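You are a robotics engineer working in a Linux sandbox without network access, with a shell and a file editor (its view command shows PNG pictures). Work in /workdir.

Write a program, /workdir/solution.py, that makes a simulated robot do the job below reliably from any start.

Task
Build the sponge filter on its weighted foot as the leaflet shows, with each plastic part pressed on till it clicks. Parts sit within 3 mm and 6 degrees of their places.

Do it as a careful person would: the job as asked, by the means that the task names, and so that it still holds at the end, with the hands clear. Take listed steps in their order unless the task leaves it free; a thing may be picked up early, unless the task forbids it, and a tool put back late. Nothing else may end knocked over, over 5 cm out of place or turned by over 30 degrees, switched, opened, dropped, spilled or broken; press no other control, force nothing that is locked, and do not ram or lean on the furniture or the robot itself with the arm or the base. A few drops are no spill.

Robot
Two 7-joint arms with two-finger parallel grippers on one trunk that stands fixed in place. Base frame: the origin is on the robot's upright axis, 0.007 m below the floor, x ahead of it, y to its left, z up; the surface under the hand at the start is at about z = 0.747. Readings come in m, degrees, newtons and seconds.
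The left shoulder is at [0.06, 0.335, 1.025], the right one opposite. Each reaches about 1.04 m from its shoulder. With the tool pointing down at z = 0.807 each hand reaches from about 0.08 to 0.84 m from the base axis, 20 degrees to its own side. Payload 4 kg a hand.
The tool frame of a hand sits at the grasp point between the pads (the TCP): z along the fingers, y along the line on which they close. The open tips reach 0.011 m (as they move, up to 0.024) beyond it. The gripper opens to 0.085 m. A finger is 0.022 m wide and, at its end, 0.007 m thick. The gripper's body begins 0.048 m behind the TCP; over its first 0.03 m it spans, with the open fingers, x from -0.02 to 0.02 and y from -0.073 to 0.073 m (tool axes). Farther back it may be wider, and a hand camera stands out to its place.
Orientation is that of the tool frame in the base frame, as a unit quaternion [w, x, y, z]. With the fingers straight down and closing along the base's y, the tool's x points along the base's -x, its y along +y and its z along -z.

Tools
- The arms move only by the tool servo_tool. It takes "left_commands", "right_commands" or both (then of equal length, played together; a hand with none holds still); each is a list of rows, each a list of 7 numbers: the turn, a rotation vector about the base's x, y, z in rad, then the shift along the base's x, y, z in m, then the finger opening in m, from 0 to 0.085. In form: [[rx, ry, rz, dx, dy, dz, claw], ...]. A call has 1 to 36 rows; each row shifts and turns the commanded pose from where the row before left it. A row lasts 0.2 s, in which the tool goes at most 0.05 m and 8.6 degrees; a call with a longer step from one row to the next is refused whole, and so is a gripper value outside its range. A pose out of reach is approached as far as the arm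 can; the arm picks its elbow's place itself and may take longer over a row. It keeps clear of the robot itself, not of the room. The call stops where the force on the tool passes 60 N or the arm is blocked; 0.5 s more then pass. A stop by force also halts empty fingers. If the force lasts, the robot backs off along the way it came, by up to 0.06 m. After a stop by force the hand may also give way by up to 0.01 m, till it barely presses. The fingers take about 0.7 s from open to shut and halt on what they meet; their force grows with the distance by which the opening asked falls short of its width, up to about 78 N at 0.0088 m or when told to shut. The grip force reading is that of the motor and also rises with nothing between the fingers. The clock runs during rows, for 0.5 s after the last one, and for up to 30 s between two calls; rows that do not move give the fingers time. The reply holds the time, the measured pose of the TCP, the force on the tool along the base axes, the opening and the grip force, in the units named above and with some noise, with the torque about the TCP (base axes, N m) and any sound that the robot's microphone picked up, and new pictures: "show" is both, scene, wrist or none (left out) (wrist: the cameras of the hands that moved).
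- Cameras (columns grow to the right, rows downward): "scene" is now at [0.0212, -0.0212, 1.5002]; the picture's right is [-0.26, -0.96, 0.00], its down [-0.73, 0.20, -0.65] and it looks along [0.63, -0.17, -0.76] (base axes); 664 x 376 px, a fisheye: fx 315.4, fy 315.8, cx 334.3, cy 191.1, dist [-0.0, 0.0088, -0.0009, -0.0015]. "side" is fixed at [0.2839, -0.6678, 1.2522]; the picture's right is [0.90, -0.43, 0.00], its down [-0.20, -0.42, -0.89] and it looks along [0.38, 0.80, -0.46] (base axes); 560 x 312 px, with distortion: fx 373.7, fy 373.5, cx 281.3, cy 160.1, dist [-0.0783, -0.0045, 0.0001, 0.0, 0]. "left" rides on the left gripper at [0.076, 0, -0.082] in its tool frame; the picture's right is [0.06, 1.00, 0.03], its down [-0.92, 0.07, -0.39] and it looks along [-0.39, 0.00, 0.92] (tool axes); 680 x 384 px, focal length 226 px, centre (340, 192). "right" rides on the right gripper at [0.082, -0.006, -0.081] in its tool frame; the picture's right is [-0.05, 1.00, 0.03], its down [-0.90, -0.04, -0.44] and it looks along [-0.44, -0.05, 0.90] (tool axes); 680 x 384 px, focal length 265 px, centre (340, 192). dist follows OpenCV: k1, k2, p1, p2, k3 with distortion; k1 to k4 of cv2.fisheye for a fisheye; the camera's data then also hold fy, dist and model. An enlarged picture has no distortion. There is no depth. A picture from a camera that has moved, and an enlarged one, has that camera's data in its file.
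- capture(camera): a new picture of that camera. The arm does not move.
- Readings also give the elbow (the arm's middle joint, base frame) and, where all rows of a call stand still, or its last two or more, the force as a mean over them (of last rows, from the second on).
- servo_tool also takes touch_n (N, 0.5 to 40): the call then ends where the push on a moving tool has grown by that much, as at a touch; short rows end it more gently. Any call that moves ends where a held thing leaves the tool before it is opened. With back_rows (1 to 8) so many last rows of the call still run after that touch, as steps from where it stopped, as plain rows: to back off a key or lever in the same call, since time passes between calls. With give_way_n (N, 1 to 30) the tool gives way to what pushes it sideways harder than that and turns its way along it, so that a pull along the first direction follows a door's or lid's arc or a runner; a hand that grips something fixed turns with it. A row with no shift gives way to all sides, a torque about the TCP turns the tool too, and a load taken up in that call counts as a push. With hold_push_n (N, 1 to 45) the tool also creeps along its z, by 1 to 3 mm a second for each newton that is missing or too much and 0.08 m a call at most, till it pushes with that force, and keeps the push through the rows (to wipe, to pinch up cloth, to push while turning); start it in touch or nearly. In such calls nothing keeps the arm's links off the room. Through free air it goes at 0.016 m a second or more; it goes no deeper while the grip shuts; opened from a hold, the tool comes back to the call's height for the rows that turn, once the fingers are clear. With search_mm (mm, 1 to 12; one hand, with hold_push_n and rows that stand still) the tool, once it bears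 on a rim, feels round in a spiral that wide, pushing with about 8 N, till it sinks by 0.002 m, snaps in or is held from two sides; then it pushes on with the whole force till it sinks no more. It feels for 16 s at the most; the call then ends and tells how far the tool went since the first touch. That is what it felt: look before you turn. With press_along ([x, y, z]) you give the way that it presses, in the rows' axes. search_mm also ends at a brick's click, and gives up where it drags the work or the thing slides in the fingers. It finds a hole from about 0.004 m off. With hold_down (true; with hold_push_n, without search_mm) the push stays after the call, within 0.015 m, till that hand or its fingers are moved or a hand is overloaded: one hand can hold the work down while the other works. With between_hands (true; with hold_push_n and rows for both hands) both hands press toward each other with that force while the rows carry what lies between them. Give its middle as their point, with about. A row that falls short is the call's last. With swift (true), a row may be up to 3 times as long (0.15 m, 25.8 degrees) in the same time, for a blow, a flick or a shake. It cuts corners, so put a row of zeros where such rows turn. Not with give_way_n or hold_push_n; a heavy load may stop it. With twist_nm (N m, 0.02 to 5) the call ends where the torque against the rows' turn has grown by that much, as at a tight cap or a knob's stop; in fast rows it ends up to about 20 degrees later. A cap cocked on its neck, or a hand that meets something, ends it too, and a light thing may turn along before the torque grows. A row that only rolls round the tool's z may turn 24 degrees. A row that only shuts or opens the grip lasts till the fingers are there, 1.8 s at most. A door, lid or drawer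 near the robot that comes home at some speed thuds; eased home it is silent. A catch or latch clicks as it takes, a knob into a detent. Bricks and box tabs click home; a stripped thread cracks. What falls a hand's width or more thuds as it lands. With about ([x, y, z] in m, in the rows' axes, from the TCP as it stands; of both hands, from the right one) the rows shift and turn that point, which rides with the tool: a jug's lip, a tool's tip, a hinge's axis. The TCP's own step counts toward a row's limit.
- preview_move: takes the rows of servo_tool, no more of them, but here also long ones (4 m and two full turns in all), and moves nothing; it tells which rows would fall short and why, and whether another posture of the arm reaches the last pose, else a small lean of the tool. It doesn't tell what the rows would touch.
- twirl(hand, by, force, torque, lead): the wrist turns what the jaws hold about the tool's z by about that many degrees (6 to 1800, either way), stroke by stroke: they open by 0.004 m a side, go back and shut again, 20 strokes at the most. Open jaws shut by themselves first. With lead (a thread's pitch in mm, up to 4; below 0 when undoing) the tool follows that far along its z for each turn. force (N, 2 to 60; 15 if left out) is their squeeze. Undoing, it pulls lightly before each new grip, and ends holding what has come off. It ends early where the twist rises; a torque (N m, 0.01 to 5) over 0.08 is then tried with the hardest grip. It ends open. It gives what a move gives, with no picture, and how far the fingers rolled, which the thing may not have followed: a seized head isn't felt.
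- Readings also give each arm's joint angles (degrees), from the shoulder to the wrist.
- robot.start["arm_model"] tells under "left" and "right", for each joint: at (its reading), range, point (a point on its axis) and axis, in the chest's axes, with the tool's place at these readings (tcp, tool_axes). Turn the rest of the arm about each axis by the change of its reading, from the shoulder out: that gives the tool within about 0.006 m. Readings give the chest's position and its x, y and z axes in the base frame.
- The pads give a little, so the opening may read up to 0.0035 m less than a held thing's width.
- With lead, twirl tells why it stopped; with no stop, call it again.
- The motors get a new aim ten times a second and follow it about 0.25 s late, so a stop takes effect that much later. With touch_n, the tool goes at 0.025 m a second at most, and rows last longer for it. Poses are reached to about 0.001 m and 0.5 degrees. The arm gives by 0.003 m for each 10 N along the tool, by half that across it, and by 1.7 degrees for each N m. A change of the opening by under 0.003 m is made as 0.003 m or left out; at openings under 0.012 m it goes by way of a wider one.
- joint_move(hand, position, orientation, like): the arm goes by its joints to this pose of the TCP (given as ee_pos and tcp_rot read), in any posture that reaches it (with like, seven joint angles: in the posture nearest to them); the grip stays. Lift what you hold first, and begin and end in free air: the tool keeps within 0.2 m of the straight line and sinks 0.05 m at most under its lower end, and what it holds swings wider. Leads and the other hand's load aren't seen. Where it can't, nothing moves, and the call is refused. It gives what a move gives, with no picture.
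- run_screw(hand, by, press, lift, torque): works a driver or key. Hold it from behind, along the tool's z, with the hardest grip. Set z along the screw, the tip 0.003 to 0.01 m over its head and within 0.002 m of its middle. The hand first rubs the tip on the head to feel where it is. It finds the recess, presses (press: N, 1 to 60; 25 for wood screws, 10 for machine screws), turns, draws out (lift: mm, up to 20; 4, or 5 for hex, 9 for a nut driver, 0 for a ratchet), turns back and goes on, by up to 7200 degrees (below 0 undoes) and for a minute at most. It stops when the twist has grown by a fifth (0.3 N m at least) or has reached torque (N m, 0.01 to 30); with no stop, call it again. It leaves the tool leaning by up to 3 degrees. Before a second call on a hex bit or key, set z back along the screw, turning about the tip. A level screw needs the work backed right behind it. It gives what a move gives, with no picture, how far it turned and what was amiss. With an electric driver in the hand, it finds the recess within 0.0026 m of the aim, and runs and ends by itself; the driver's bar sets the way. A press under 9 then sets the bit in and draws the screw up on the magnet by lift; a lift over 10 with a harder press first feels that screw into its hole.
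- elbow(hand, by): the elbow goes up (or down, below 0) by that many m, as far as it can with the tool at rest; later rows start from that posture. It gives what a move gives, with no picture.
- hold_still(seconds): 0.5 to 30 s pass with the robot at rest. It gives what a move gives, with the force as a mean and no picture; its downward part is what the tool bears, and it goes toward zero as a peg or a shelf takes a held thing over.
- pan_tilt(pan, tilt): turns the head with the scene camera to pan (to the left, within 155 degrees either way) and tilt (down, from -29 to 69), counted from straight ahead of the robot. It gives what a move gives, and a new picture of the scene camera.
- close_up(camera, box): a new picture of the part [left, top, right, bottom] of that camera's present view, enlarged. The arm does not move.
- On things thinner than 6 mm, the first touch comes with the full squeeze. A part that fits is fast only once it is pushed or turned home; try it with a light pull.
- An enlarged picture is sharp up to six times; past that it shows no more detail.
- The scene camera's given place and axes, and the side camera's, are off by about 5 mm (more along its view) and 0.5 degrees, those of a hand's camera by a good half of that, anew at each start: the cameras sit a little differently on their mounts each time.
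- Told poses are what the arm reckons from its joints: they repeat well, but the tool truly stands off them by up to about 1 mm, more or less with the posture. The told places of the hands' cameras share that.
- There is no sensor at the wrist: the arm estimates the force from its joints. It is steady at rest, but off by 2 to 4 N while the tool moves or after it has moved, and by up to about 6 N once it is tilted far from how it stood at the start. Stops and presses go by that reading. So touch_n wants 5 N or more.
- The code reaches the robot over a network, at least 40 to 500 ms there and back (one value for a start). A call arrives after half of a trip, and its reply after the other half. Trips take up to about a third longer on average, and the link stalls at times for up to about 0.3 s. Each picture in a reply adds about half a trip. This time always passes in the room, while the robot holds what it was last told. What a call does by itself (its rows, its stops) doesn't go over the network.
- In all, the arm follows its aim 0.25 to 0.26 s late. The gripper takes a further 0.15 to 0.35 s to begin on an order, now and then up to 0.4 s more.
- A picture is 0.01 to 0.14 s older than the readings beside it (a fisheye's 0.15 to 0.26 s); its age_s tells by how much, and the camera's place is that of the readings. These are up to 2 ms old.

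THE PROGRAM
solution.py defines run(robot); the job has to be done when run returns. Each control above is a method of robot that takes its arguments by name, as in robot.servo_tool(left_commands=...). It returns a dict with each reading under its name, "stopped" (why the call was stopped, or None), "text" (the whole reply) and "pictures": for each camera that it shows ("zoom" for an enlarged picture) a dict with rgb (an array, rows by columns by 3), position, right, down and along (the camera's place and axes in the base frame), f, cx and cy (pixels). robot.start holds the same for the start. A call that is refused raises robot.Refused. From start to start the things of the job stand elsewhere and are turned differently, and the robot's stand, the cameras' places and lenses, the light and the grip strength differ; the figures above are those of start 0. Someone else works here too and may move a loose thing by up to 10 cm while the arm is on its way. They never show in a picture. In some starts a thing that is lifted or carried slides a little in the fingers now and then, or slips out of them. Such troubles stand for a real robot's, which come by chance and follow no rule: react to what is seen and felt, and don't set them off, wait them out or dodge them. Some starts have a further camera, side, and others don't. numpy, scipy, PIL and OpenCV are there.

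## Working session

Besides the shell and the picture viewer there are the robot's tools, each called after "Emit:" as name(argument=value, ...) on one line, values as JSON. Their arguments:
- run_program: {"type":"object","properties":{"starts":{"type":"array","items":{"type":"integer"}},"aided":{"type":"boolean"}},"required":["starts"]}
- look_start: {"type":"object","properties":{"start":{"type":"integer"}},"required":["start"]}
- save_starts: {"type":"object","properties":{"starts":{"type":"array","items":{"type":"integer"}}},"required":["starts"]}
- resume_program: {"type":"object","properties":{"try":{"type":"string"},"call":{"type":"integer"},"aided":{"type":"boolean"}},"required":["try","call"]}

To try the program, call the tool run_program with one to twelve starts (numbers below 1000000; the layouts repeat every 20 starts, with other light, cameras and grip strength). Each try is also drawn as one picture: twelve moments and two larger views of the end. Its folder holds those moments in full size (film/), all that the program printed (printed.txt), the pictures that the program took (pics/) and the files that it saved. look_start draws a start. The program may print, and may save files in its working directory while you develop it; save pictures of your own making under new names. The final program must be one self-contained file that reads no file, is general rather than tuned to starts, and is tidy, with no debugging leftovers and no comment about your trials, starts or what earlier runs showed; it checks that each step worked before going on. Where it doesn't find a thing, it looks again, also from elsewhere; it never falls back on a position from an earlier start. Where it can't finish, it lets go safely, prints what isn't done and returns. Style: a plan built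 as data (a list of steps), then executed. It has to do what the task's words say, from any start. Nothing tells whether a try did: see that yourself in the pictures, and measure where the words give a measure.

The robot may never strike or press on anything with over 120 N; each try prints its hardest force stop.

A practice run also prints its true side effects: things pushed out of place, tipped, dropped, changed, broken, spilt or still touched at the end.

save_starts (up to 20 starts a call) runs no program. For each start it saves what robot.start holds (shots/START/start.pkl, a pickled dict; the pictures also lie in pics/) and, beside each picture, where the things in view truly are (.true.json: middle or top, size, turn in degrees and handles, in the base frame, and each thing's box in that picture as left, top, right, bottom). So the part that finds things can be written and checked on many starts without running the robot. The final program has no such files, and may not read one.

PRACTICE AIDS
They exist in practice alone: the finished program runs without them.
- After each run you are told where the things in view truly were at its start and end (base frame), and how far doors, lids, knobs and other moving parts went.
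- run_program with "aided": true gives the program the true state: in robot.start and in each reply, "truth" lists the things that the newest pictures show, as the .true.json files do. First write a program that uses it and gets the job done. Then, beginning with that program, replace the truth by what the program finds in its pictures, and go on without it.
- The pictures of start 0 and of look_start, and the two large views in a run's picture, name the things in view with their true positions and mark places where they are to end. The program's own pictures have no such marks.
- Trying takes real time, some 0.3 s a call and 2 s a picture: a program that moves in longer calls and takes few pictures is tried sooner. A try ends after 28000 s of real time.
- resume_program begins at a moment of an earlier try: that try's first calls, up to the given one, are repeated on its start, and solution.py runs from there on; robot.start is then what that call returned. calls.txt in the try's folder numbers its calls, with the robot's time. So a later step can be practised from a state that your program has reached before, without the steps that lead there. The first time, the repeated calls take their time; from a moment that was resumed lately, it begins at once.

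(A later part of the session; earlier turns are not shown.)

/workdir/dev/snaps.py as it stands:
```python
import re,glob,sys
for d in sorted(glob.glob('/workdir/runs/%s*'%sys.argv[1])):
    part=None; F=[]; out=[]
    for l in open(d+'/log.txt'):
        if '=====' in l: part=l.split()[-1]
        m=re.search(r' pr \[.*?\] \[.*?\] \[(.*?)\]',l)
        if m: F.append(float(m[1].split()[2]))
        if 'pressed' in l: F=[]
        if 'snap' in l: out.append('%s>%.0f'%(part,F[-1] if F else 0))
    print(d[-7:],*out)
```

Emit:
run_program(starts=[318,319,320,321,322,323,324,325,326,327,328,329])

```text
start 318: the program ran to its end; ended at 1746 s after 1118 calls; force stops 0; side effects: none; picture: runs/049_start318/film.png
truly, at the start (base frame, m): weighted filter foot middle [0.741, -0.113, 0.759], turned -100.0 degrees; ceramic ring middle [0.688, 0.025, 0.764], turned 6.0 degrees; coarse sponge middle [0.712, 0.134, 0.772], turned 104.0 degrees; fine sponge middle [0.82, 0.146, 0.768], turned -148.0 degrees; air stone middle [0.724, -0.259, 0.769], turned 28.0 degrees; slotted core middle [0.765, -0.402, 0.804], turned -3.0 degrees; sponge cap middle [0.7, -0.365, 0.775], turned -179.0 degrees; lift tube middle [0.758, -0.282, 0.764], turned -85.0 degrees; outlet spout middle [0.688, -0.435, 0.759], turned -2.0 degrees; air inlet middle [0.63, -0.354, 0.762], turned 62.0 degrees; sponge board middle [0.751, 0.105, 0.75], turned -81.0 degrees; tube board middle [0.718, -0.333, 0.754], turned -100.0 degrees; teal t-shirt middle [0.775, -0.624, 0.78], its own corners (two of the hem, then the upper outer ends) [[0.792, -0.687, 0.747], [0.751, -0.631, 0.747], [0.798, -0.52, 0.747], [0.816, -0.604, 0.746]], the middle of its top edge [0.798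, -0.611, 0.822], 17% lying open
truly, at the end (base frame, m): weighted filter foot middle [0.741, -0.113, 0.759], turned -100.0 degrees; ceramic ring middle [0.741, -0.113, 0.771], turned 21.0 degrees; coarse sponge middle [0.74, -0.113, 0.799], turned 86.0 degrees; fine sponge middle [0.74, -0.113, 0.831], turned -148.0 degrees; air stone middle [0.739, -0.113, 0.858], turned -19.0 degrees; slotted core middle [0.741, -0.113, 0.811], turned 48.0 degrees; sponge cap middle [0.741, -0.113, 0.867], turned -118.0 degrees; lift tube middle [0.741, -0.113, 0.907], turned -86.0 degrees; outlet spout middle [0.736, -0.108, 0.945], turned 130.0 degrees; air inlet middle [0.741, -0.113, 0.97], turned -114.0 degrees
The slotted core is home.
The ceramic ring is home.
The coarse sponge is home.
The fine sponge is home.
The air stone is home.
The sponge cap is home.
The lift tube is home.
The outlet spout does not click; the part under it is turned over.
The lift tube is home.
The outlet spout is home.
The air inlet is home.
The sponge filter is built.

start 319: the program ran to its end; ended at 1798 s after 1088 calls; force stops 0; side effects: none; picture: runs/049_start319/film.png
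truly, at the start (base frame, m): weighted filter foot middle [0.65, 0.032, 0.756], turned -156.0 degrees; ceramic ring middle [0.561, 0.336, 0.761], turned -13.0 degrees; coarse sponge middle [0.643, 0.213, 0.769], turned 17.0 degrees; fine sponge middle [0.547, 0.236, 0.765], turned -115.0 degrees; air stone middle [0.535, -0.193, 0.757], turned -69.0 degrees; slotted core middle [0.718, -0.141, 0.801], turned 116.0 degrees; sponge cap middle [0.597, -0.062, 0.772], turned 165.0 degrees; lift tube middle [0.722, -0.104, 0.762], turned 86.0 degrees; outlet spout middle [0.613, -0.233, 0.754], turned -174.0 degrees; air inlet middle [0.658, -0.174, 0.759], turned -31.0 degrees; sponge board middle [0.649, 0.265, 0.747], turned -101.0 degrees; tube board middle [0.639, -0.125, 0.751], turned -71.0 degrees; teal t-shirt middle [0.713, -0.423, 0.777], its own corners (two of the hem, then the upper outer ends) [[0.736, -0.484, 0.744], [0.691, -0.432, 0.744], [0.729, -0.318, 0.744], [0.754, -0.4, 0.743]], the middle of its top edge [0.736, -0.408, 0.819], 17% lying open
truly, at the end (base frame, m): weighted filter foot middle [0.653, 0.034, 0.756], turned -159.0 degrees; ceramic ring middle [0.653, 0.033, 0.768], turned 17.0 degrees; coarse sponge middle [0.653, 0.034, 0.796], turned 66.0 degrees; fine sponge middle [0.653, 0.034, 0.828], turned -125.0 degrees; air stone middle [0.653, 0.035, 0.856], turned -64.0 degrees; slotted core middle [0.653, 0.034, 0.809], turned 138.0 degrees; sponge cap middle [0.653, 0.034, 0.865], turned 152.0 degrees; lift tube middle [0.653, 0.034, 0.904], turned 52.0 degrees; outlet spout middle [0.657, 0.04, 0.942], turned 53.0 degrees; air inlet middle [0.653, 0.034, 0.967], turned -142.0 degrees; teal t-shirt middle [0.713, -0.423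, 0.777], its own corners (two of the hem, then the upper outer ends) [[0.736, -0.484, 0.744], [0.691, -0.432, 0.744], [0.729, -0.318, 0.744], [0.754, -0.4, 0.743]], the middle of its top edge [0.736, -0.408, 0.819], 17% lying open
The slotted core is home.
The ceramic ring is home.
The coarse sponge is home.
The fine sponge is home.
The air stone is home.
The sponge cap is home.
The lift tube is home.
The outlet spout does not click; the part under it is turned over.
The lift tube is home.
The outlet spout is home.
The air inlet is home.
The sponge filter is built.

start 320: the program ran to its end; ended at 1548 s after 822 calls; force stops 0; side effects: none; picture: runs/049_start320/film.png
truly, at the start (base frame, m): weighted filter foot middle [0.699, 0.025, 0.761], turned 95.0 degrees; ceramic ring middle [0.561, 0.247, 0.766], turned -110.0 degrees; coarse sponge middle [0.662, 0.219, 0.774], turned -134.0 degrees; fine sponge middle [0.729, 0.312, 0.77], turned -41.0 degrees; air stone middle [0.606, -0.201, 0.771], turned 71.0 degrees; slotted core middle [0.719, -0.184, 0.806], turned -46.0 degrees; sponge cap middle [0.671, -0.136, 0.777], turned -17.0 degrees; lift tube middle [0.764, -0.148, 0.766], turned -12.0 degrees; outlet spout middle [0.626, -0.274, 0.761], turned 0.0 degrees; air inlet middle [0.644, -0.059, 0.755], turned 50.0 degrees; tube board middle [0.669, -0.159, 0.756], turned -80.0 degrees; sponge board middle [0.662, 0.268, 0.752], turned -83.0 degrees; teal t-shirt middle [0.767, -0.436, 0.782], its own corners (two of the hem, then the upper outer ends) [[0.795, -0.495, 0.749], [0.745, -0.446, 0.748], [0.774, -0.33, 0.749], [0.806, -0.41, 0.748]], the middle of its top edge [0.788, -0.419, 0.824], 17% lying open
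truly, at the end (base frame, m): weighted filter foot middle [0.699, 0.025, 0.761], turned 95.0 degrees; ceramic ring middle [0.698, 0.026, 0.773], turned -112.0 degrees; coarse sponge middle [0.699, 0.026, 0.801], turned -135.0 degrees; fine sponge middle [0.698, 0.025, 0.833], turned -83.0 degrees; air stone middle [0.699, 0.026, 0.86], turned 51.0 degrees; slotted core middle [0.699, 0.025, 0.813], turned -6.0 degrees; sponge cap middle [0.699, 0.025, 0.869], turned 0.0 degrees; lift tube middle [0.699, 0.025, 0.908], turned -135.0 degrees; outlet spout middle [0.696, 0.032, 0.947], turned 110.0 degrees; air inlet middle [0.699, 0.025, 0.972], turned -142.0 degrees
The slotted core is home.
The ceramic ring is home.
The coarse sponge is home.
The fine sponge is home.
The air stone is home.
The sponge cap is home.
The lift tube is home.
Setback: the outlet spout is not in the fingers.
The outlet spout is home.
The air inlet is home.
The sponge filter is built.

start 321: the program ran to its end; ended at 2097 s after 1041 calls; force stops 0; side effects: none; picture: runs/049_start321/film.png
truly, at the start (base frame, m): weighted filter foot middle [0.638, 0.108, 0.746], turned 178.0 degrees; ceramic ring middle [0.517, 0.356, 0.751], turned -98.0 degrees; coarse sponge middle [0.648, 0.21, 0.756], turned 79.0 degrees; fine sponge middle [0.693, 0.372, 0.755], turned 58.0 degrees; air stone middle [0.603, -0.132, 0.756], turned -100.0 degrees; slotted core middle [0.682, -0.173, 0.791], turned -91.0 degrees; sponge cap middle [0.526, -0.071, 0.762], turned 108.0 degrees; lift tube middle [0.591, -0.204, 0.75], turned 22.0 degrees; outlet spout middle [0.641, -0.199, 0.753], turned -15.0 degrees; air inlet middle [0.72, -0.051, 0.749], turned 46.0 degrees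; sponge board middle [0.592, 0.314, 0.736], turned -99.0 degrees; tube board middle [0.629, -0.126, 0.74], turned -88.0 degrees
truly, at the end (base frame, m): weighted filter foot middle [0.638, 0.108, 0.746], turned 178.0 degrees; ceramic ring middle [0.639, 0.108, 0.758], turned -108.0 degrees; coarse sponge middle [0.638, 0.108, 0.786], turned 126.0 degrees; fine sponge middle [0.638, 0.108, 0.818], turned 26.0 degrees; air stone middle [0.639, 0.107, 0.845], turned -110.0 degrees; slotted core middle [0.638, 0.108, 0.798], turned -99.0 degrees; sponge cap middle [0.638, 0.108, 0.854], turned 124.0 degrees; lift tube middle [0.638, 0.108, 0.893], turned 4.0 degrees; outlet spout middle [0.643, 0.113, 0.931], turned 50.0 degrees; air inlet middle [0.638, 0.108, 0.956], turned 117.0 degrees; sponge board middle [0.592, 0.314, 0.736], turned -99.0 degrees; teal t-shirt middle [0.709, -0.414, 0.767], its own corners (two of the hem, then the upper outer ends) [[0.734, -0.474, 0.733], [0.686, -0.423, 0.733], [0.719, -0.308, 0.733], [0.748, -0.389, 0.733]], the middle of its top edge [0.73, -0.398, 0.808], 17% lying open
truly, parts that move: window handle turns from 0 (shut) to 90 (open) degrees: 0 at the start, 0 to 0 on the way, 0 at the end
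The slotted core is home.
The ceramic ring is home.
The coarse sponge is home.
The fine sponge is home.
The air stone is home.
The sponge cap is home.
The lift tube is home.
The outlet spout does not click; the part under it is turned over.
The lift tube is home.
The outlet spout is home.
The air inlet is home.
The sponge filter is built.

start 322: the program ran to its end; ended at 1422 s after 807 calls; force stops 0; side effects: none; picture: runs/049_start322/film.png
truly, at the start (base frame, m): weighted filter foot middle [0.682, 0.106, 0.748], turned -105.0 degrees; ceramic ring middle [0.718, 0.389, 0.753], turned -169.0 degrees; coarse sponge middle [0.587, 0.288, 0.761], turned -103.0 degrees; fine sponge middle [0.735, 0.295, 0.757], turned 86.0 degrees; air stone middle [0.574, -0.112, 0.758], turned -45.0 degrees; slotted core middle [0.729, -0.07, 0.793], turned 116.0 degrees; sponge cap middle [0.673, -0.118, 0.764], turned -39.0 degrees; lift tube middle [0.77, 0.011, 0.752], turned -89.0 degrees; outlet spout middle [0.601, 0.021, 0.755], turned -90.0 degrees; air inlet middle [0.6, -0.069, 0.751], turned -157.0 degrees; sponge board middle [0.638, 0.361, 0.738], turned -96.0 degrees; tube board middle [0.672, -0.047, 0.742], turned -93.0 degrees
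truly, at the end (base frame, m): weighted filter foot middle [0.68, 0.106, 0.748], turned -105.0 degrees; ceramic ring middle [0.681, 0.106, 0.76], turned 154.0 degrees; coarse sponge middle [0.68, 0.106, 0.788], turned -104.0 degrees; fine sponge middle [0.68, 0.106, 0.82], turned 96.0 degrees; air stone middle [0.681, 0.106, 0.847], turned -57.0 degrees; slotted core middle [0.68, 0.106, 0.8], turned 135.0 degrees; sponge cap middle [0.68, 0.106, 0.856], turned -37.0 degrees; lift tube middle [0.68, 0.106, 0.895], turned 105.0 degrees; outlet spout middle [0.687, 0.109, 0.933], turned 20.0 degrees; air inlet middle [0.68, 0.106, 0.958], turned -142.0 degrees; sponge board middle [0.638, 0.361, 0.738], turned -96.0 degrees
The slotted core is home.
The ceramic ring is home.
The coarse sponge is home.
The fine sponge is home.
The air stone is home.
The sponge cap is home.
The lift tube is home.
The outlet spout is home.
The air inlet is home.
The sponge filter is built.

start 323: the program ran to its end; ended at 1473 s after 810 calls; force stops 0; side effects: none; picture: runs/049_start323/film.png
truly, at the start (base frame, m): weighted filter foot middle [0.64, 0.048, 0.755], turned -63.0 degrees; ceramic ring middle [0.602, 0.332, 0.76], turned 56.0 degrees; coarse sponge middle [0.798, 0.229, 0.768], turned -42.0 degrees; fine sponge middle [0.668, 0.274, 0.764], turned 89.0 degrees; air stone middle [0.621, -0.06, 0.765], turned -26.0 degrees; slotted core middle [0.715, -0.168, 0.8], turned -81.0 degrees; sponge cap middle [0.674, -0.086, 0.771], turned -67.0 degrees; lift tube middle [0.585, -0.234, 0.751], turned -81.0 degrees; outlet spout middle [0.592, -0.111, 0.762], turned 139.0 degrees; air inlet middle [0.776, -0.088, 0.749], turned -115.0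 degrees; tube board middle [0.638, -0.133, 0.75], turned -97.0 degrees; teal t-shirt middle [0.729, -0.433, 0.776], its own corners (two of the hem, then the upper outer ends) [[0.75, -0.494, 0.743], [0.706, -0.441, 0.743], [0.745, -0.328, 0.743], [0.769, -0.411, 0.742]], the middle of its top edge [0.751, -0.418, 0.818], 17% lying open; sponge board middle [0.696, 0.277, 0.746], turned -85.0 degrees
truly, at the end (base frame, m): weighted filter foot middle [0.641, 0.048, 0.755], turned -64.0 degrees; ceramic ring middle [0.641, 0.049, 0.767], turned 97.0 degrees; coarse sponge middle [0.64, 0.048, 0.795], turned -14.0 degrees; fine sponge middle [0.641, 0.048, 0.827], turned 80.0 degrees; air stone middle [0.64, 0.047, 0.854], turned -52.0 degrees; slotted core middle [0.641, 0.048, 0.807], turned -56.0 degrees; sponge cap middle [0.641, 0.048, 0.863], turned -121.0 degrees; lift tube middle [0.641, 0.048, 0.903], turned -129.0 degrees; outlet spout middle [0.637, 0.054, 0.941], turned 120.0 degrees; air inlet middle [0.641, 0.048, 0.966], turned -139.0 degrees
The slotted core is home.
The ceramic ring is home.
The coarse sponge is home.
The fine sponge is home.
The air stone is home.
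The sponge cap is home.
The lift tube is home.
The outlet spout is home.
The air inlet is home.
The sponge filter is built.

start 324: the program ran to its end; ended at 1586 s after 867 calls; force stops 0; side effects: none; picture: runs/049_start324/film.png
truly, at the start (base frame, m): weighted filter foot middle [0.735, -0.23, 0.756], turned -132.0 degrees; ceramic ring middle [0.725, -0.108, 0.757], turned -152.0 degrees; coarse sponge middle [0.878, 0.041, 0.769], turned 111.0 degrees; fine sponge middle [0.679, 0.05, 0.763], turned -145.0 degrees; air stone middle [0.557, -0.513, 0.766], turned 72.0 degrees; slotted core middle [0.71, -0.509, 0.801], turned 107.0 degrees; sponge cap middle [0.709, -0.422, 0.772], turned 98.0 degrees; lift tube middle [0.611, -0.416, 0.761], turned -72.0 degrees; outlet spout middle [0.666, -0.536, 0.763], turned -176.0 degrees; air inlet middle [0.636, -0.348, 0.75], turned -11.0 degrees; tube board middle [0.672, -0.466, 0.75], turned -103.0 degrees; teal t-shirt middle [0.673, -0.742, 0.777], its own corners (two of the hem, then the upper outer ends) [[0.682, -0.806, 0.743], [0.649, -0.745, 0.743], [0.711, -0.642, 0.743], [0.717, -0.728, 0.743]], the middle of its top edge [0.698, -0.732, 0.818], 17% lying open; sponge board middle [0.788, -0.014, 0.746], turned -93.0 degrees
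truly, at the end (base frame, m): weighted filter foot middle [0.735, -0.231, 0.756], turned -132.0 degrees; ceramic ring middle [0.734, -0.23, 0.768], turned -129.0 degrees; coarse sponge middle [0.735, -0.23, 0.796], turned 87.0 degrees; fine sponge middle [0.734, -0.23, 0.828], turned 175.0 degrees; air stone middle [0.734, -0.23, 0.855], turned 71.0 degrees; slotted core middle [0.735, -0.231, 0.808], turned 168.0 degrees; sponge cap middle [0.735, -0.231, 0.864], turned 106.0 degrees; lift tube middle [0.735, -0.231, 0.903], turned -115.0 degrees; outlet spout middle [0.731, -0.224, 0.941], turned 120.0 degrees; air inlet middle [0.735, -0.231, 0.966], turned 122.0 degrees; tube board middle [0.672, -0.466, 0.75], turned -103.0 degrees
The slotted core is home.
The ceramic ring is home.
The coarse sponge is home.
The fine sponge is home.
The air stone is home.
The sponge cap is home.
The lift tube is home.
The outlet spout is home.
Setback: the air inlet is no longer where it was.
The air inlet is home.
The sponge filter is built.

start 325: the program ran to its end; ended at 1911 s after 1090 calls; force stops 0; side effects: none; picture: runs/049_start325/film.png
truly, at the start (base frame, m): weighted filter foot middle [0.676, -0.086, 0.747], turned 21.0 degrees; ceramic ring middle [0.628, 0.18, 0.752], turned 38.0 degrees; coarse sponge middle [0.857, 0.219, 0.76], turned -74.0 degrees; fine sponge middle [0.724, 0.161, 0.756], turned 2.0 degrees; air stone middle [0.736, -0.353, 0.748], turned -155.0 degrees; slotted core middle [0.744, -0.265, 0.792], turned 29.0 degrees; sponge cap middle [0.606, -0.311, 0.763], turned 54.0 degrees; lift tube middle [0.753, -0.179, 0.752], turned -154.0 degrees; outlet spout middle [0.677, -0.263, 0.754], turned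 119.0 degrees; air inlet middle [0.577, -0.151, 0.741], turned -109.0 degrees; teal t-shirt middle [0.687, -0.538, 0.768], its own corners (two of the hem, then the upper outer ends) [[0.7, -0.602, 0.734], [0.663, -0.543, 0.734], [0.719, -0.437, 0.734], [0.731, -0.522, 0.734]], the middle of its top edge [0.712, -0.527, 0.809], 17% lying open; tube board middle [0.659, -0.247, 0.741], turned -85.0 degrees
truly, at the end (base frame, m): weighted filter foot middle [0.681, -0.096, 0.747], turned 29.0 degrees; ceramic ring middle [0.682, -0.095, 0.759], turned 41.0 degrees; coarse sponge middle [0.681, -0.095, 0.787], turned -94.0 degrees; fine sponge middle [0.681, -0.095, 0.819], turned -26.0 degrees; air stone middle [0.681, -0.095, 0.846], turned -156.0 degrees; slotted core middle [0.681, -0.096, 0.799], turned 65.0 degrees; sponge cap middle [0.681, -0.096, 0.855], turned 54.0 degrees; lift tube middle [0.681, -0.096, 0.894], turned -146.0 degrees; outlet spout middle [0.478, -0.094, 0.753], turned 120.0 degrees; air inlet middle [0.577, -0.151, 0.741], turned -109.0 degrees; teal t-shirt middle [0.687, -0.538, 0.768], its own corners (two of the hem, then the upper outer ends) [[0.7, -0.602, 0.734], [0.663, -0.543, 0.734], [0.719, -0.437, 0.734], [0.731, -0.522, 0.734]], the middle of its top edge [0.712, -0.527, 0.809], 17% lying open
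The slotted core is home.
The ceramic ring is home.
The coarse sponge is home.
The fine sponge is home.
The air stone is home.
The sponge cap is home.
The lift tube is home.
The outlet spout does not click; the part under it is turned over.
Setback: the lift tube does not come off.
Setback: the lift tube does not come off.
Setback: the lift tube does not come off.
Setback: the lift tube does not come off.
Setback: the lift tube does not come off.
Setback: the lift tube does not come off.
Setback: the lift tube does not come off.
Setback: the lift tube does not come off.
Stopped, as the lift tube does not come off. Not done: lift tube, outlet spout, air inlet.

start 326: the program ran to its end; ended at 1922 s after 1099 calls; force stops 0; side effects: none; picture: runs/049_start326/film.png
truly, at the start (base frame, m): weighted filter foot middle [0.724, -0.208, 0.758], turned -114.0 degrees; ceramic ring middle [0.748, 0.05, 0.763], turned 49.0 degrees; coarse sponge middle [0.818, -0.08, 0.771], turned -135.0 degrees; fine sponge middle [0.661, -0.043, 0.767], turned 58.0 degrees; air stone middle [0.556, -0.462, 0.768], turned 84.0 degrees; slotted core middle [0.672, -0.489, 0.803], turned -78.0 degrees; sponge cap middle [0.588, -0.385, 0.774], turned 100.0 degrees; lift tube middle [0.736, -0.348, 0.755], turned -146.0 degrees; outlet spout middle [0.703, -0.555, 0.756], turned -144.0 degrees; air inlet middle [0.615, -0.469, 0.761], turned -155.0 degrees; sponge board middle [0.725, -0.016, 0.749], turned -97.0 degrees; tube board middle [0.604, -0.429, 0.753], turned -117.0 degrees
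truly, at the end (base frame, m): weighted filter foot middle [0.724, -0.209, 0.758], turned -112.0 degrees; ceramic ring middle [0.724, -0.209, 0.77], turned 28.0 degrees; coarse sponge middle [0.724, -0.208, 0.798], turned -131.0 degrees; fine sponge middle [0.725, -0.209, 0.83], turned 61.0 degrees; air stone middle [0.724, -0.208, 0.858], turned 77.0 degrees; slotted core middle [0.724, -0.209, 0.811], turned -49.0 degrees; sponge cap middle [0.724, -0.209, 0.867], turned 114.0 degrees; lift tube middle [0.724, -0.209, 0.906], turned 20.0 degrees; outlet spout middle [0.727, -0.202, 0.944], turned 69.0 degrees; air inlet middle [0.724, -0.209, 0.969], turned -119.0 degrees; tube board middle [0.604, -0.429, 0.753], turned -117.0 degrees
The slotted core is home.
The ceramic ring is home.
The coarse sponge is home.
The fine sponge is home.
The air stone is home.
The sponge cap is home.
The lift tube is home.
The outlet spout does not click; the part under it is turned over.
The lift tube is home.
The outlet spout is home.
The air inlet is home.
The sponge filter is built.

start 327: the program ran to its end; ended at 1487 s after 822 calls; force stops 0; side effects: none; picture: runs/049_start327/film.png
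truly, at the start (base frame, m): weighted filter foot middle [0.701, 0.167, 0.757], turned -73.0 degrees; ceramic ring middle [0.533, 0.342, 0.762], turned -147.0 degrees; coarse sponge middle [0.642, 0.369, 0.77], turned 116.0 degrees; fine sponge middle [0.709, 0.424, 0.766], turned 85.0 degrees; air stone middle [0.663, 0.043, 0.758], turned 51.0 degrees; slotted core middle [0.754, -0.102, 0.802], turned 97.0 degrees; sponge cap middle [0.587, -0.002, 0.773], turned -98.0 degrees; lift tube middle [0.866, -0.056, 0.753], turned -40.0 degrees; outlet spout middle [0.691, -0.155, 0.761], turned -130.0 degrees; air inlet middle [0.675, -0.094, 0.76], turned -158.0 degrees; sponge board middle [0.623, 0.388, 0.748], turned -94.0 degrees; tube board middle [0.674, -0.07, 0.752], turned -95.0 degrees; orange towel middle [0.696, 0.651, 0.764], its own corners [[0.603, 0.649, 0.744], [0.654, 0.564, 0.744], [0.725, 0.533, 0.746], [0.78, 0.734, 0.744]], 23% lying open; teal t-shirt middle [0.794, -0.325, 0.778], its own corners (two of the hem, then the upper outer ends) [[0.825, -0.382, 0.744], [0.773, -0.337, 0.744], [0.794, -0.219, 0.744], [0.831, -0.297, 0.744]], the middle of its top edge [0.814, -0.307, 0.82], 17% lying open; sponge filter leaflet middle [0.915, 0.252, 0.876], turned -86.0 degrees
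truly, at the end (base frame, m): weighted filter foot middle [0.701, 0.167, 0.757], turned -73.0 degrees; ceramic ring middle [0.701, 0.167, 0.769], turned -162.0 degrees; coarse sponge middle [0.7, 0.167, 0.797], turned 116.0 degrees; fine sponge middle [0.7, 0.166, 0.829], turned 37.0 degrees; air stone middle [0.701, 0.166, 0.856], turned 65.0 degrees; slotted core middle [0.701, 0.167, 0.809], turned 130.0 degrees; sponge cap middle [0.701, 0.167, 0.865], turned -85.0 degrees; lift tube middle [0.701, 0.167, 0.904], turned 73.0 degrees; outlet spout middle [0.698, 0.174, 0.942], turned 110.0 degrees; air inlet middle [0.701, 0.167, 0.968], turned -119.0 degrees; sponge board middle [0.623, 0.388, 0.748], turned -94.0 degrees
The slotted core is home.
The ceramic ring is home.
The coarse sponge is home.
The fine sponge is home.
The air stone is home.
The sponge cap is home.
The lift tube is home.
The outlet spout is home.
The air inlet is home.
The sponge filter is built.

start 328: the program ran to its end; ended at 1788 s after 1121 calls; force stops 0; side effects: none; picture: runs/049_start328/film.png
truly, at the start (base frame, m): weighted filter foot middle [0.67, 0.053, 0.753], turned -139.0 degrees; ceramic ring middle [0.716, 0.225, 0.755], turned 56.0 degrees; coarse sponge middle [0.771, 0.339, 0.766], turned 177.0 degrees; fine sponge middle [0.607, 0.361, 0.762], turned 67.0 degrees; air stone middle [0.71, -0.198, 0.763], turned -108.0 degrees; slotted core middle [0.823, -0.151, 0.798], turned -42.0 degrees; sponge cap middle [0.633, -0.053, 0.76], turned 87.0 degrees; lift tube middle [0.741, -0.079, 0.758], turned -54.0 degrees; outlet spout middle [0.791, -0.213, 0.757], turned -33.0 degrees; air inlet middle [0.69, -0.168, 0.756], turned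 -48.0 degrees; sponge board middle [0.68, 0.32, 0.744], turned -91.0 degrees; tube board middle [0.743, -0.146, 0.748], turned -64.0 degrees
truly, at the end (base frame, m): weighted filter foot middle [0.669, 0.052, 0.753], turned -139.0 degrees; ceramic ring middle [0.669, 0.052, 0.765], turned 98.0 degrees; coarse sponge middle [0.669, 0.052, 0.793], turned 120.0 degrees; fine sponge middle [0.669, 0.052, 0.825], turned 53.0 degrees; air stone middle [0.669, 0.054, 0.852], turned -148.0 degrees; slotted core middle [0.669, 0.052, 0.805], turned -2.0 degrees; sponge cap middle [0.669, 0.052, 0.861], turned 63.0 degrees; lift tube middle [0.669, 0.052, 0.9], turned 23.0 degrees; outlet spout middle [0.673, 0.059, 0.939], turned 61.0 degrees; air inlet middle [0.669, 0.052, 0.964], turned 91.0 degrees
The slotted core is home.
The ceramic ring is home.
The coarse sponge is home.
The fine sponge is home.
The air stone is home.
The sponge cap is home.
The lift tube is home.
The outlet spout does not click; the part under it is turned over.
The lift tube is home.
The outlet spout is home.
Setback: the air inlet is not in the fingers.
The air inlet is home.
The sponge filter is built.

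start 329: the program ran to its end; ended at 1498 s after 778 calls; force stops 0; side effects: none; picture: runs/049_start329/film.png
truly, at the start (base frame, m): weighted filter foot middle [0.612, 0.08, 0.756], turned 140.0 degrees; ceramic ring middle [0.759, 0.331, 0.761], turned 63.0 degrees; coarse sponge middle [0.724, 0.252, 0.769], turned 119.0 degrees; fine sponge middle [0.64, 0.359, 0.765], turned 30.0 degrees; air stone middle [0.715, -0.14, 0.766], turned 26.0 degrees; slotted core middle [0.684, -0.184, 0.801], turned 162.0 degrees; sponge cap middle [0.677, -0.056, 0.772], turned 115.0 degrees; lift tube middle [0.756, -0.115, 0.752], turned -23.0 degrees; outlet spout middle [0.541, -0.138, 0.763], turned -11.0 degrees; air inlet middle [0.538, -0.23, 0.759], turned -78.0 degrees; tube board middle [0.624, -0.143, 0.75], turned -78.0 degrees; teal t-shirt middle [0.725, -0.418, 0.777], its own corners (two of the hem, then the upper outer ends) [[0.751, -0.478, 0.743], [0.703, -0.428, 0.743], [0.735, -0.312, 0.743], [0.764, -0.393, 0.743]], the middle of its top edge [0.747, -0.402, 0.819], 17% lying open; sponge board middle [0.652, 0.305, 0.746], turned -121.0 degrees
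truly, at the end (base frame, m): weighted filter foot middle [0.611, 0.081, 0.756], turned 139.0 degrees; ceramic ring middle [0.611, 0.081, 0.768], turned 90.0 degrees; coarse sponge middle [0.611, 0.081, 0.796], turned 67.0 degrees; fine sponge middle [0.611, 0.081, 0.828], turned 55.0 degrees; air stone middle [0.612, 0.08, 0.855], turned 37.0 degrees; slotted core middle [0.611, 0.081, 0.808], turned 162.0 degrees; sponge cap middle [0.611, 0.081, 0.864], turned 142.0 degrees; lift tube middle [0.611, 0.081, 0.903], turned 129.0 degrees; outlet spout middle [0.618, 0.083, 0.941], turned 20.0 degrees; air inlet middle [0.611, 0.081, 0.966], turned -138.0 degrees; sponge board middle [0.652, 0.305, 0.746], turned -121.0 degrees
The slotted core is home.
The ceramic ring is home.
The coarse sponge is home.
The fine sponge is home.
The air stone is home.
The sponge cap is home.
The lift tube is home.
The outlet spout is home.
The air inlet is home.
The sponge filter is built.
```

```bash
cd /workdir && cp solution.py dev/final_049.py; ls runs/049_start325/film; awk '$2>1500 && $2<1680{printf "%s:%s:%s ", $1,$2,substr($4,1,2)}' runs/049_start325/calls.txt
```

```text
00_0s.png
01_43s.png
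02_97s.png
03_194s.png
04_297s.png
05_457s.png
06_726s.png
07_887s.png
08_1079s.png
09_1315s.png
10_1618s.png
11_1911s.png
892:1500.4:se 893:1505.5:se 894:1506.9:se 895:1508.4:se 896:1510.2:se 897:1511.5:se 898:1512.7:se 899:1514.4:se 900:1517.6:jo 901:1520.4:jo 902:1523.0:jo 903:1525.3:se 904:1527.1:se 905:1530.2:jo 906:1530.3:ca 907:1530.6:cl 908:1536.0:se 909:1538.1:jo 910:1540.2:jo 911:1544.8:se 912:1546.5:se 913:1548.3:se 914:1552.2:jo 915:1556.2:jo 916:1556.3:ca 917:1556.5:cl 918:1557.6:se 919:1561.2:se 920:1561.3:ca 921:1561.5:cl 922:1562.6:se 923:1564.2:se 924:1565.3:se 925:1570.4:se 926:1571.9:se 927:1573.3:se 928:1575.2:se 929:1576.4:se 930:1577.7:se 931:1579.4:se 932:1582.6:jo 933:1585.3:jo 934:1588.0:jo 935:1589.8:se 936:1591.3:se 937:1594.1:jo 938:1594.3:ca 939:1594.6:cl 940:1600.0:se 941:1601.6:jo 942:1604.4:jo 943:1609.1:se 944:1610.7:se 945:1612.5:se 946:1615.3:jo 947:1618.1:jo 948:1618.2:ca 949:1618.5:cl 950:1619.7:se 951:1622.5:se 952:1622.6:ca 953:1622.8:cl 954:1623.9:se 955:1625.5:se 956:1626.6:se 957:1631.7:se 958:1633.1:se 959:1634.6:se 960:1636.4:se 961:1637.7:se 962:1638.9:se 963:1640.4:se 964:1643.5:jo 965:1645.8:jo 966:1647.7:se 967:1649.3:se 968:1652.8:jo 969:1653.0:ca 970:1653.3:cl 971:1659.1:se 972:1661.5:jo 973:1663.7:jo 974:1668.4:se 975:1670.1:se 976:1671.9:se 977:1674.6:jo 978:1677.5:jo 979:1677.6:ca 980:1677.8:cl 981:1678.8:se 
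```

View /workdir/runs/049_start325/film.png

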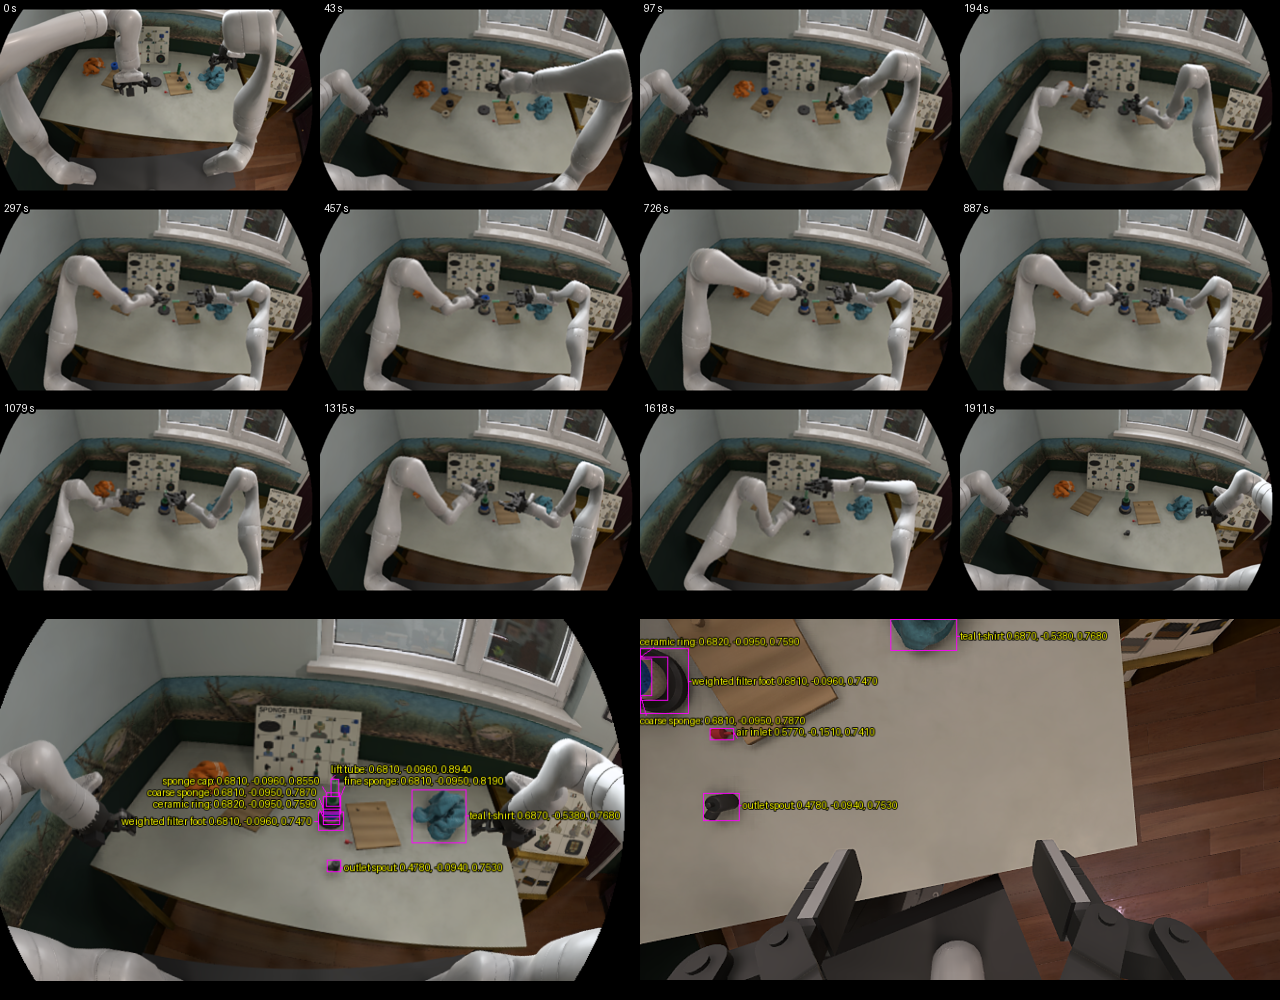

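Emit:
save_starts(starts=[325])

```text
shots/325: start.pkl, pics/000_scene.true.json, pics/000_right.true.json, pics/000_left.true.json, pics/000_side.true.json
```

```bash
cd /workdir && awk '{d=$2-p; p=$2} $2>1380 && $2<1510{printf "%s:%.1f%s ", $1,d,substr($4,1,1)}' runs/049_start325/calls.txt; echo; cat dev/probe_head.py | cut -c1-200; for r in 040 043 048; do python3 dev/snaps.py $r; done 2>&1 | cut -c1-160 | head -40
```

```text
830:1.1s 831:2.1s 832:1.3s 833:1.4j 834:3.6j 835:1.9s 836:1.4s 837:1.6s 838:1.2s 839:1.7s 840:3.0j 841:0.2c 842:0.3c 843:5.2s 844:2.1j 845:2.0j 846:4.6s 847:1.7s 848:1.9s 849:3.1j 850:2.8j 851:2.7j 852:0.1c 853:0.2c 854:1.1s 855:3.6s 856:0.1c 857:0.3c 858:1.0s 859:2.1s 860:1.0s 861:5.2s 862:1.4s 863:1.5s 864:1.8s 865:1.3s 866:1.2s 867:1.7s 868:3.1j 869:2.8j 870:2.6j 871:1.8s 872:1.7s 873:2.8j 874:0.1c 875:0.4c 876:5.7s 877:2.2j 878:1.8j 879:4.7s 880:1.6s 881:1.9s 882:3.9j 883:3.9j 884:0.1c 885:0.2c 886:1.1s 887:3.6s 888:0.1c 889:0.3c 890:1.0s 891:1.6s 892:1.1s 893:5.1s 894:1.4s 895:1.5s 
import pickle,glob,sys
st=pickle.load(open('/workdir/shots/%s/start.pkl'%sys.argv[1],'rb'))
import numpy as np
def plain(o):
    if isinstance(o,dict): return {k:plain(v) for k,v in o.items() if k!='rgb'}
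    if isinstance(o,(list,tuple,np.ndarray)): return [plain(v) for v in o]
    return o.item() if hasattr(o,'item') else o
keep=plain({k:st[k] for k in ('arm_model','chest axes','chest position','pictures')})
s="\n\n\n".join(open(f).read().strip("\n") for f in sorted(glob.glob('/workdir/dev/src/*.py')))+"\n"
open('/workdir/solution.py','w').write(s+"\nKEEP=%r\n"%keep+open(sys.argv[2]).read())
start22 core>8 cap>27 tube>15 tube>14 spout>27 inlet>4
start34 core>8 cap>27 tube>26 tube>27 spout>10 inlet>11
start36 core>10 cap>10 tube>31 spout>17 inlet>0
start39 core>0 cap>14 tube>33
start48 core>9 cap>4 tube>12 tube>8 spout>23 inlet>3
start49 core>30 cap>9 tube>42 spout>31 inlet>9
start51 core>18 cap>26 tube>26 spout>26 inlet>-2
start52 core>12 cap>17 tube>34 spout>25 inlet>5
start53 core>1 cap>28 tube>10 tube>12 spout>37 inlet>-2
start54 core>8 cap>16 tube>10 tube>10 spout>13 inlet>6
start55 core>7 cap>7 tube>11 spout>33 inlet>15
start56 core>30
start57 core>13 cap>29 tube>31 spout>32 inlet>-2
start58 core>29 cap>24 tube>16 tube>16 spout>5 inlet>6
start59 core>8 cap>17 tube>19 tube>27 spout>25 inlet>0
start60 core>23 cap>31 tube>32 spout>11 inlet>8
start61 core>24 cap>18 tube>24 tube>25 spout>28 inlet>2
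start62 core>26 cap>28 tube>25 spout>11 inlet>8
start63 core>23 cap>14 tube>26 tube>37 spout>26 inlet>-0
start64 core>11
start65 core>20 cap>27 tube>38 tube>39 spout>6 inlet>16
start66 core>30 cap>8 tube>36 tube>34 spout>23 inlet>4
start56 core>26 cap>28 tube>5 spout>21 inlet>16
start64 core>13 cap>35 tube>35 spout>8 inlet>6
start67 core>25 cap>36 tube>23 spout>5 inlet>4
start68 core>29 cap>29 tube>33 tube>36 spout>16 inlet>0
start69 core>17 cap>21 tube>3 tube>4 spout>32 inlet>8
start70 core>2 cap>27 tube>35 tube>36 spout>33 inlet>4
start71 core>6 cap>27 tube>29 tube>26 spout>24 inlet>-0
start72 core>17 cap>8 tube>14 spout>5 inlet>6
start73 core>13 cap>30 tube>10 tube>8 spout>30 inlet>19
start74 core>28 cap>21 tube>43 tube>38 spout>27 inlet>21
start75 core>3 cap>23 tube>12 tube>13 spout>12 inlet>3
start77 core>6 cap>2 tube>35 spout>29 inlet>0
```

```bash
cd /workdir && cmp solution.py dev/final_049.py && wc -l solution.py dev/src/*.py && cat dev/probe_head.py && cat dev/build.sh && ls runs 2>/dev/null | tail -5; ls
```

```text
  2173 solution.py
   227 dev/src/10_geometry.py
   271 dev/src/20_vision.py
   130 dev/src/30_things.py
   228 dev/src/40_finding.py
   153 dev/src/50_scene.py
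   520 dev/src/60_robot.py
   112 dev/src/70_grasping.py
   215 dev/src/80_surveying.py
   303 dev/src/90_building.py
  4332 total
import pickle,glob,sys
st=pickle.load(open('/workdir/shots/%s/start.pkl'%sys.argv[1],'rb'))
import numpy as np
def plain(o):
    if isinstance(o,dict): return {k:plain(v) for k,v in o.items() if k!='rgb'}
    if isinstance(o,(list,tuple,np.ndarray)): return [plain(v) for v in o]
    return o.item() if hasattr(o,'item') else o
keep=plain({k:st[k] for k in ('arm_model','chest axes','chest position','pictures')})
s="\n\n\n".join(open(f).read().strip("\n") for f in sorted(glob.glob('/workdir/dev/src/*.py')))+"\n"
open('/workdir/solution.py','w').write(s+"\nKEEP=%r\n"%keep+open(sys.argv[2]).read())
#!/bin/bash
cd /workdir
python3 - "$1" <<'P'
import glob,sys
s="\n\n\n".join(open(f).read().strip("\n") for f in sorted(glob.glob('dev/src/*.py')))+"\n"
if sys.argv[1]!='final': s+=open('dev/debug.py').read()
compile(s,'solution.py','exec'); open('solution.py','w').write(s); print(s.count("\n"),'lines')
P
049_start325
049_start326
049_start327
049_start328
049_start329
dev
log.txt
pics
runs
shots
solution.py
start0
v
```

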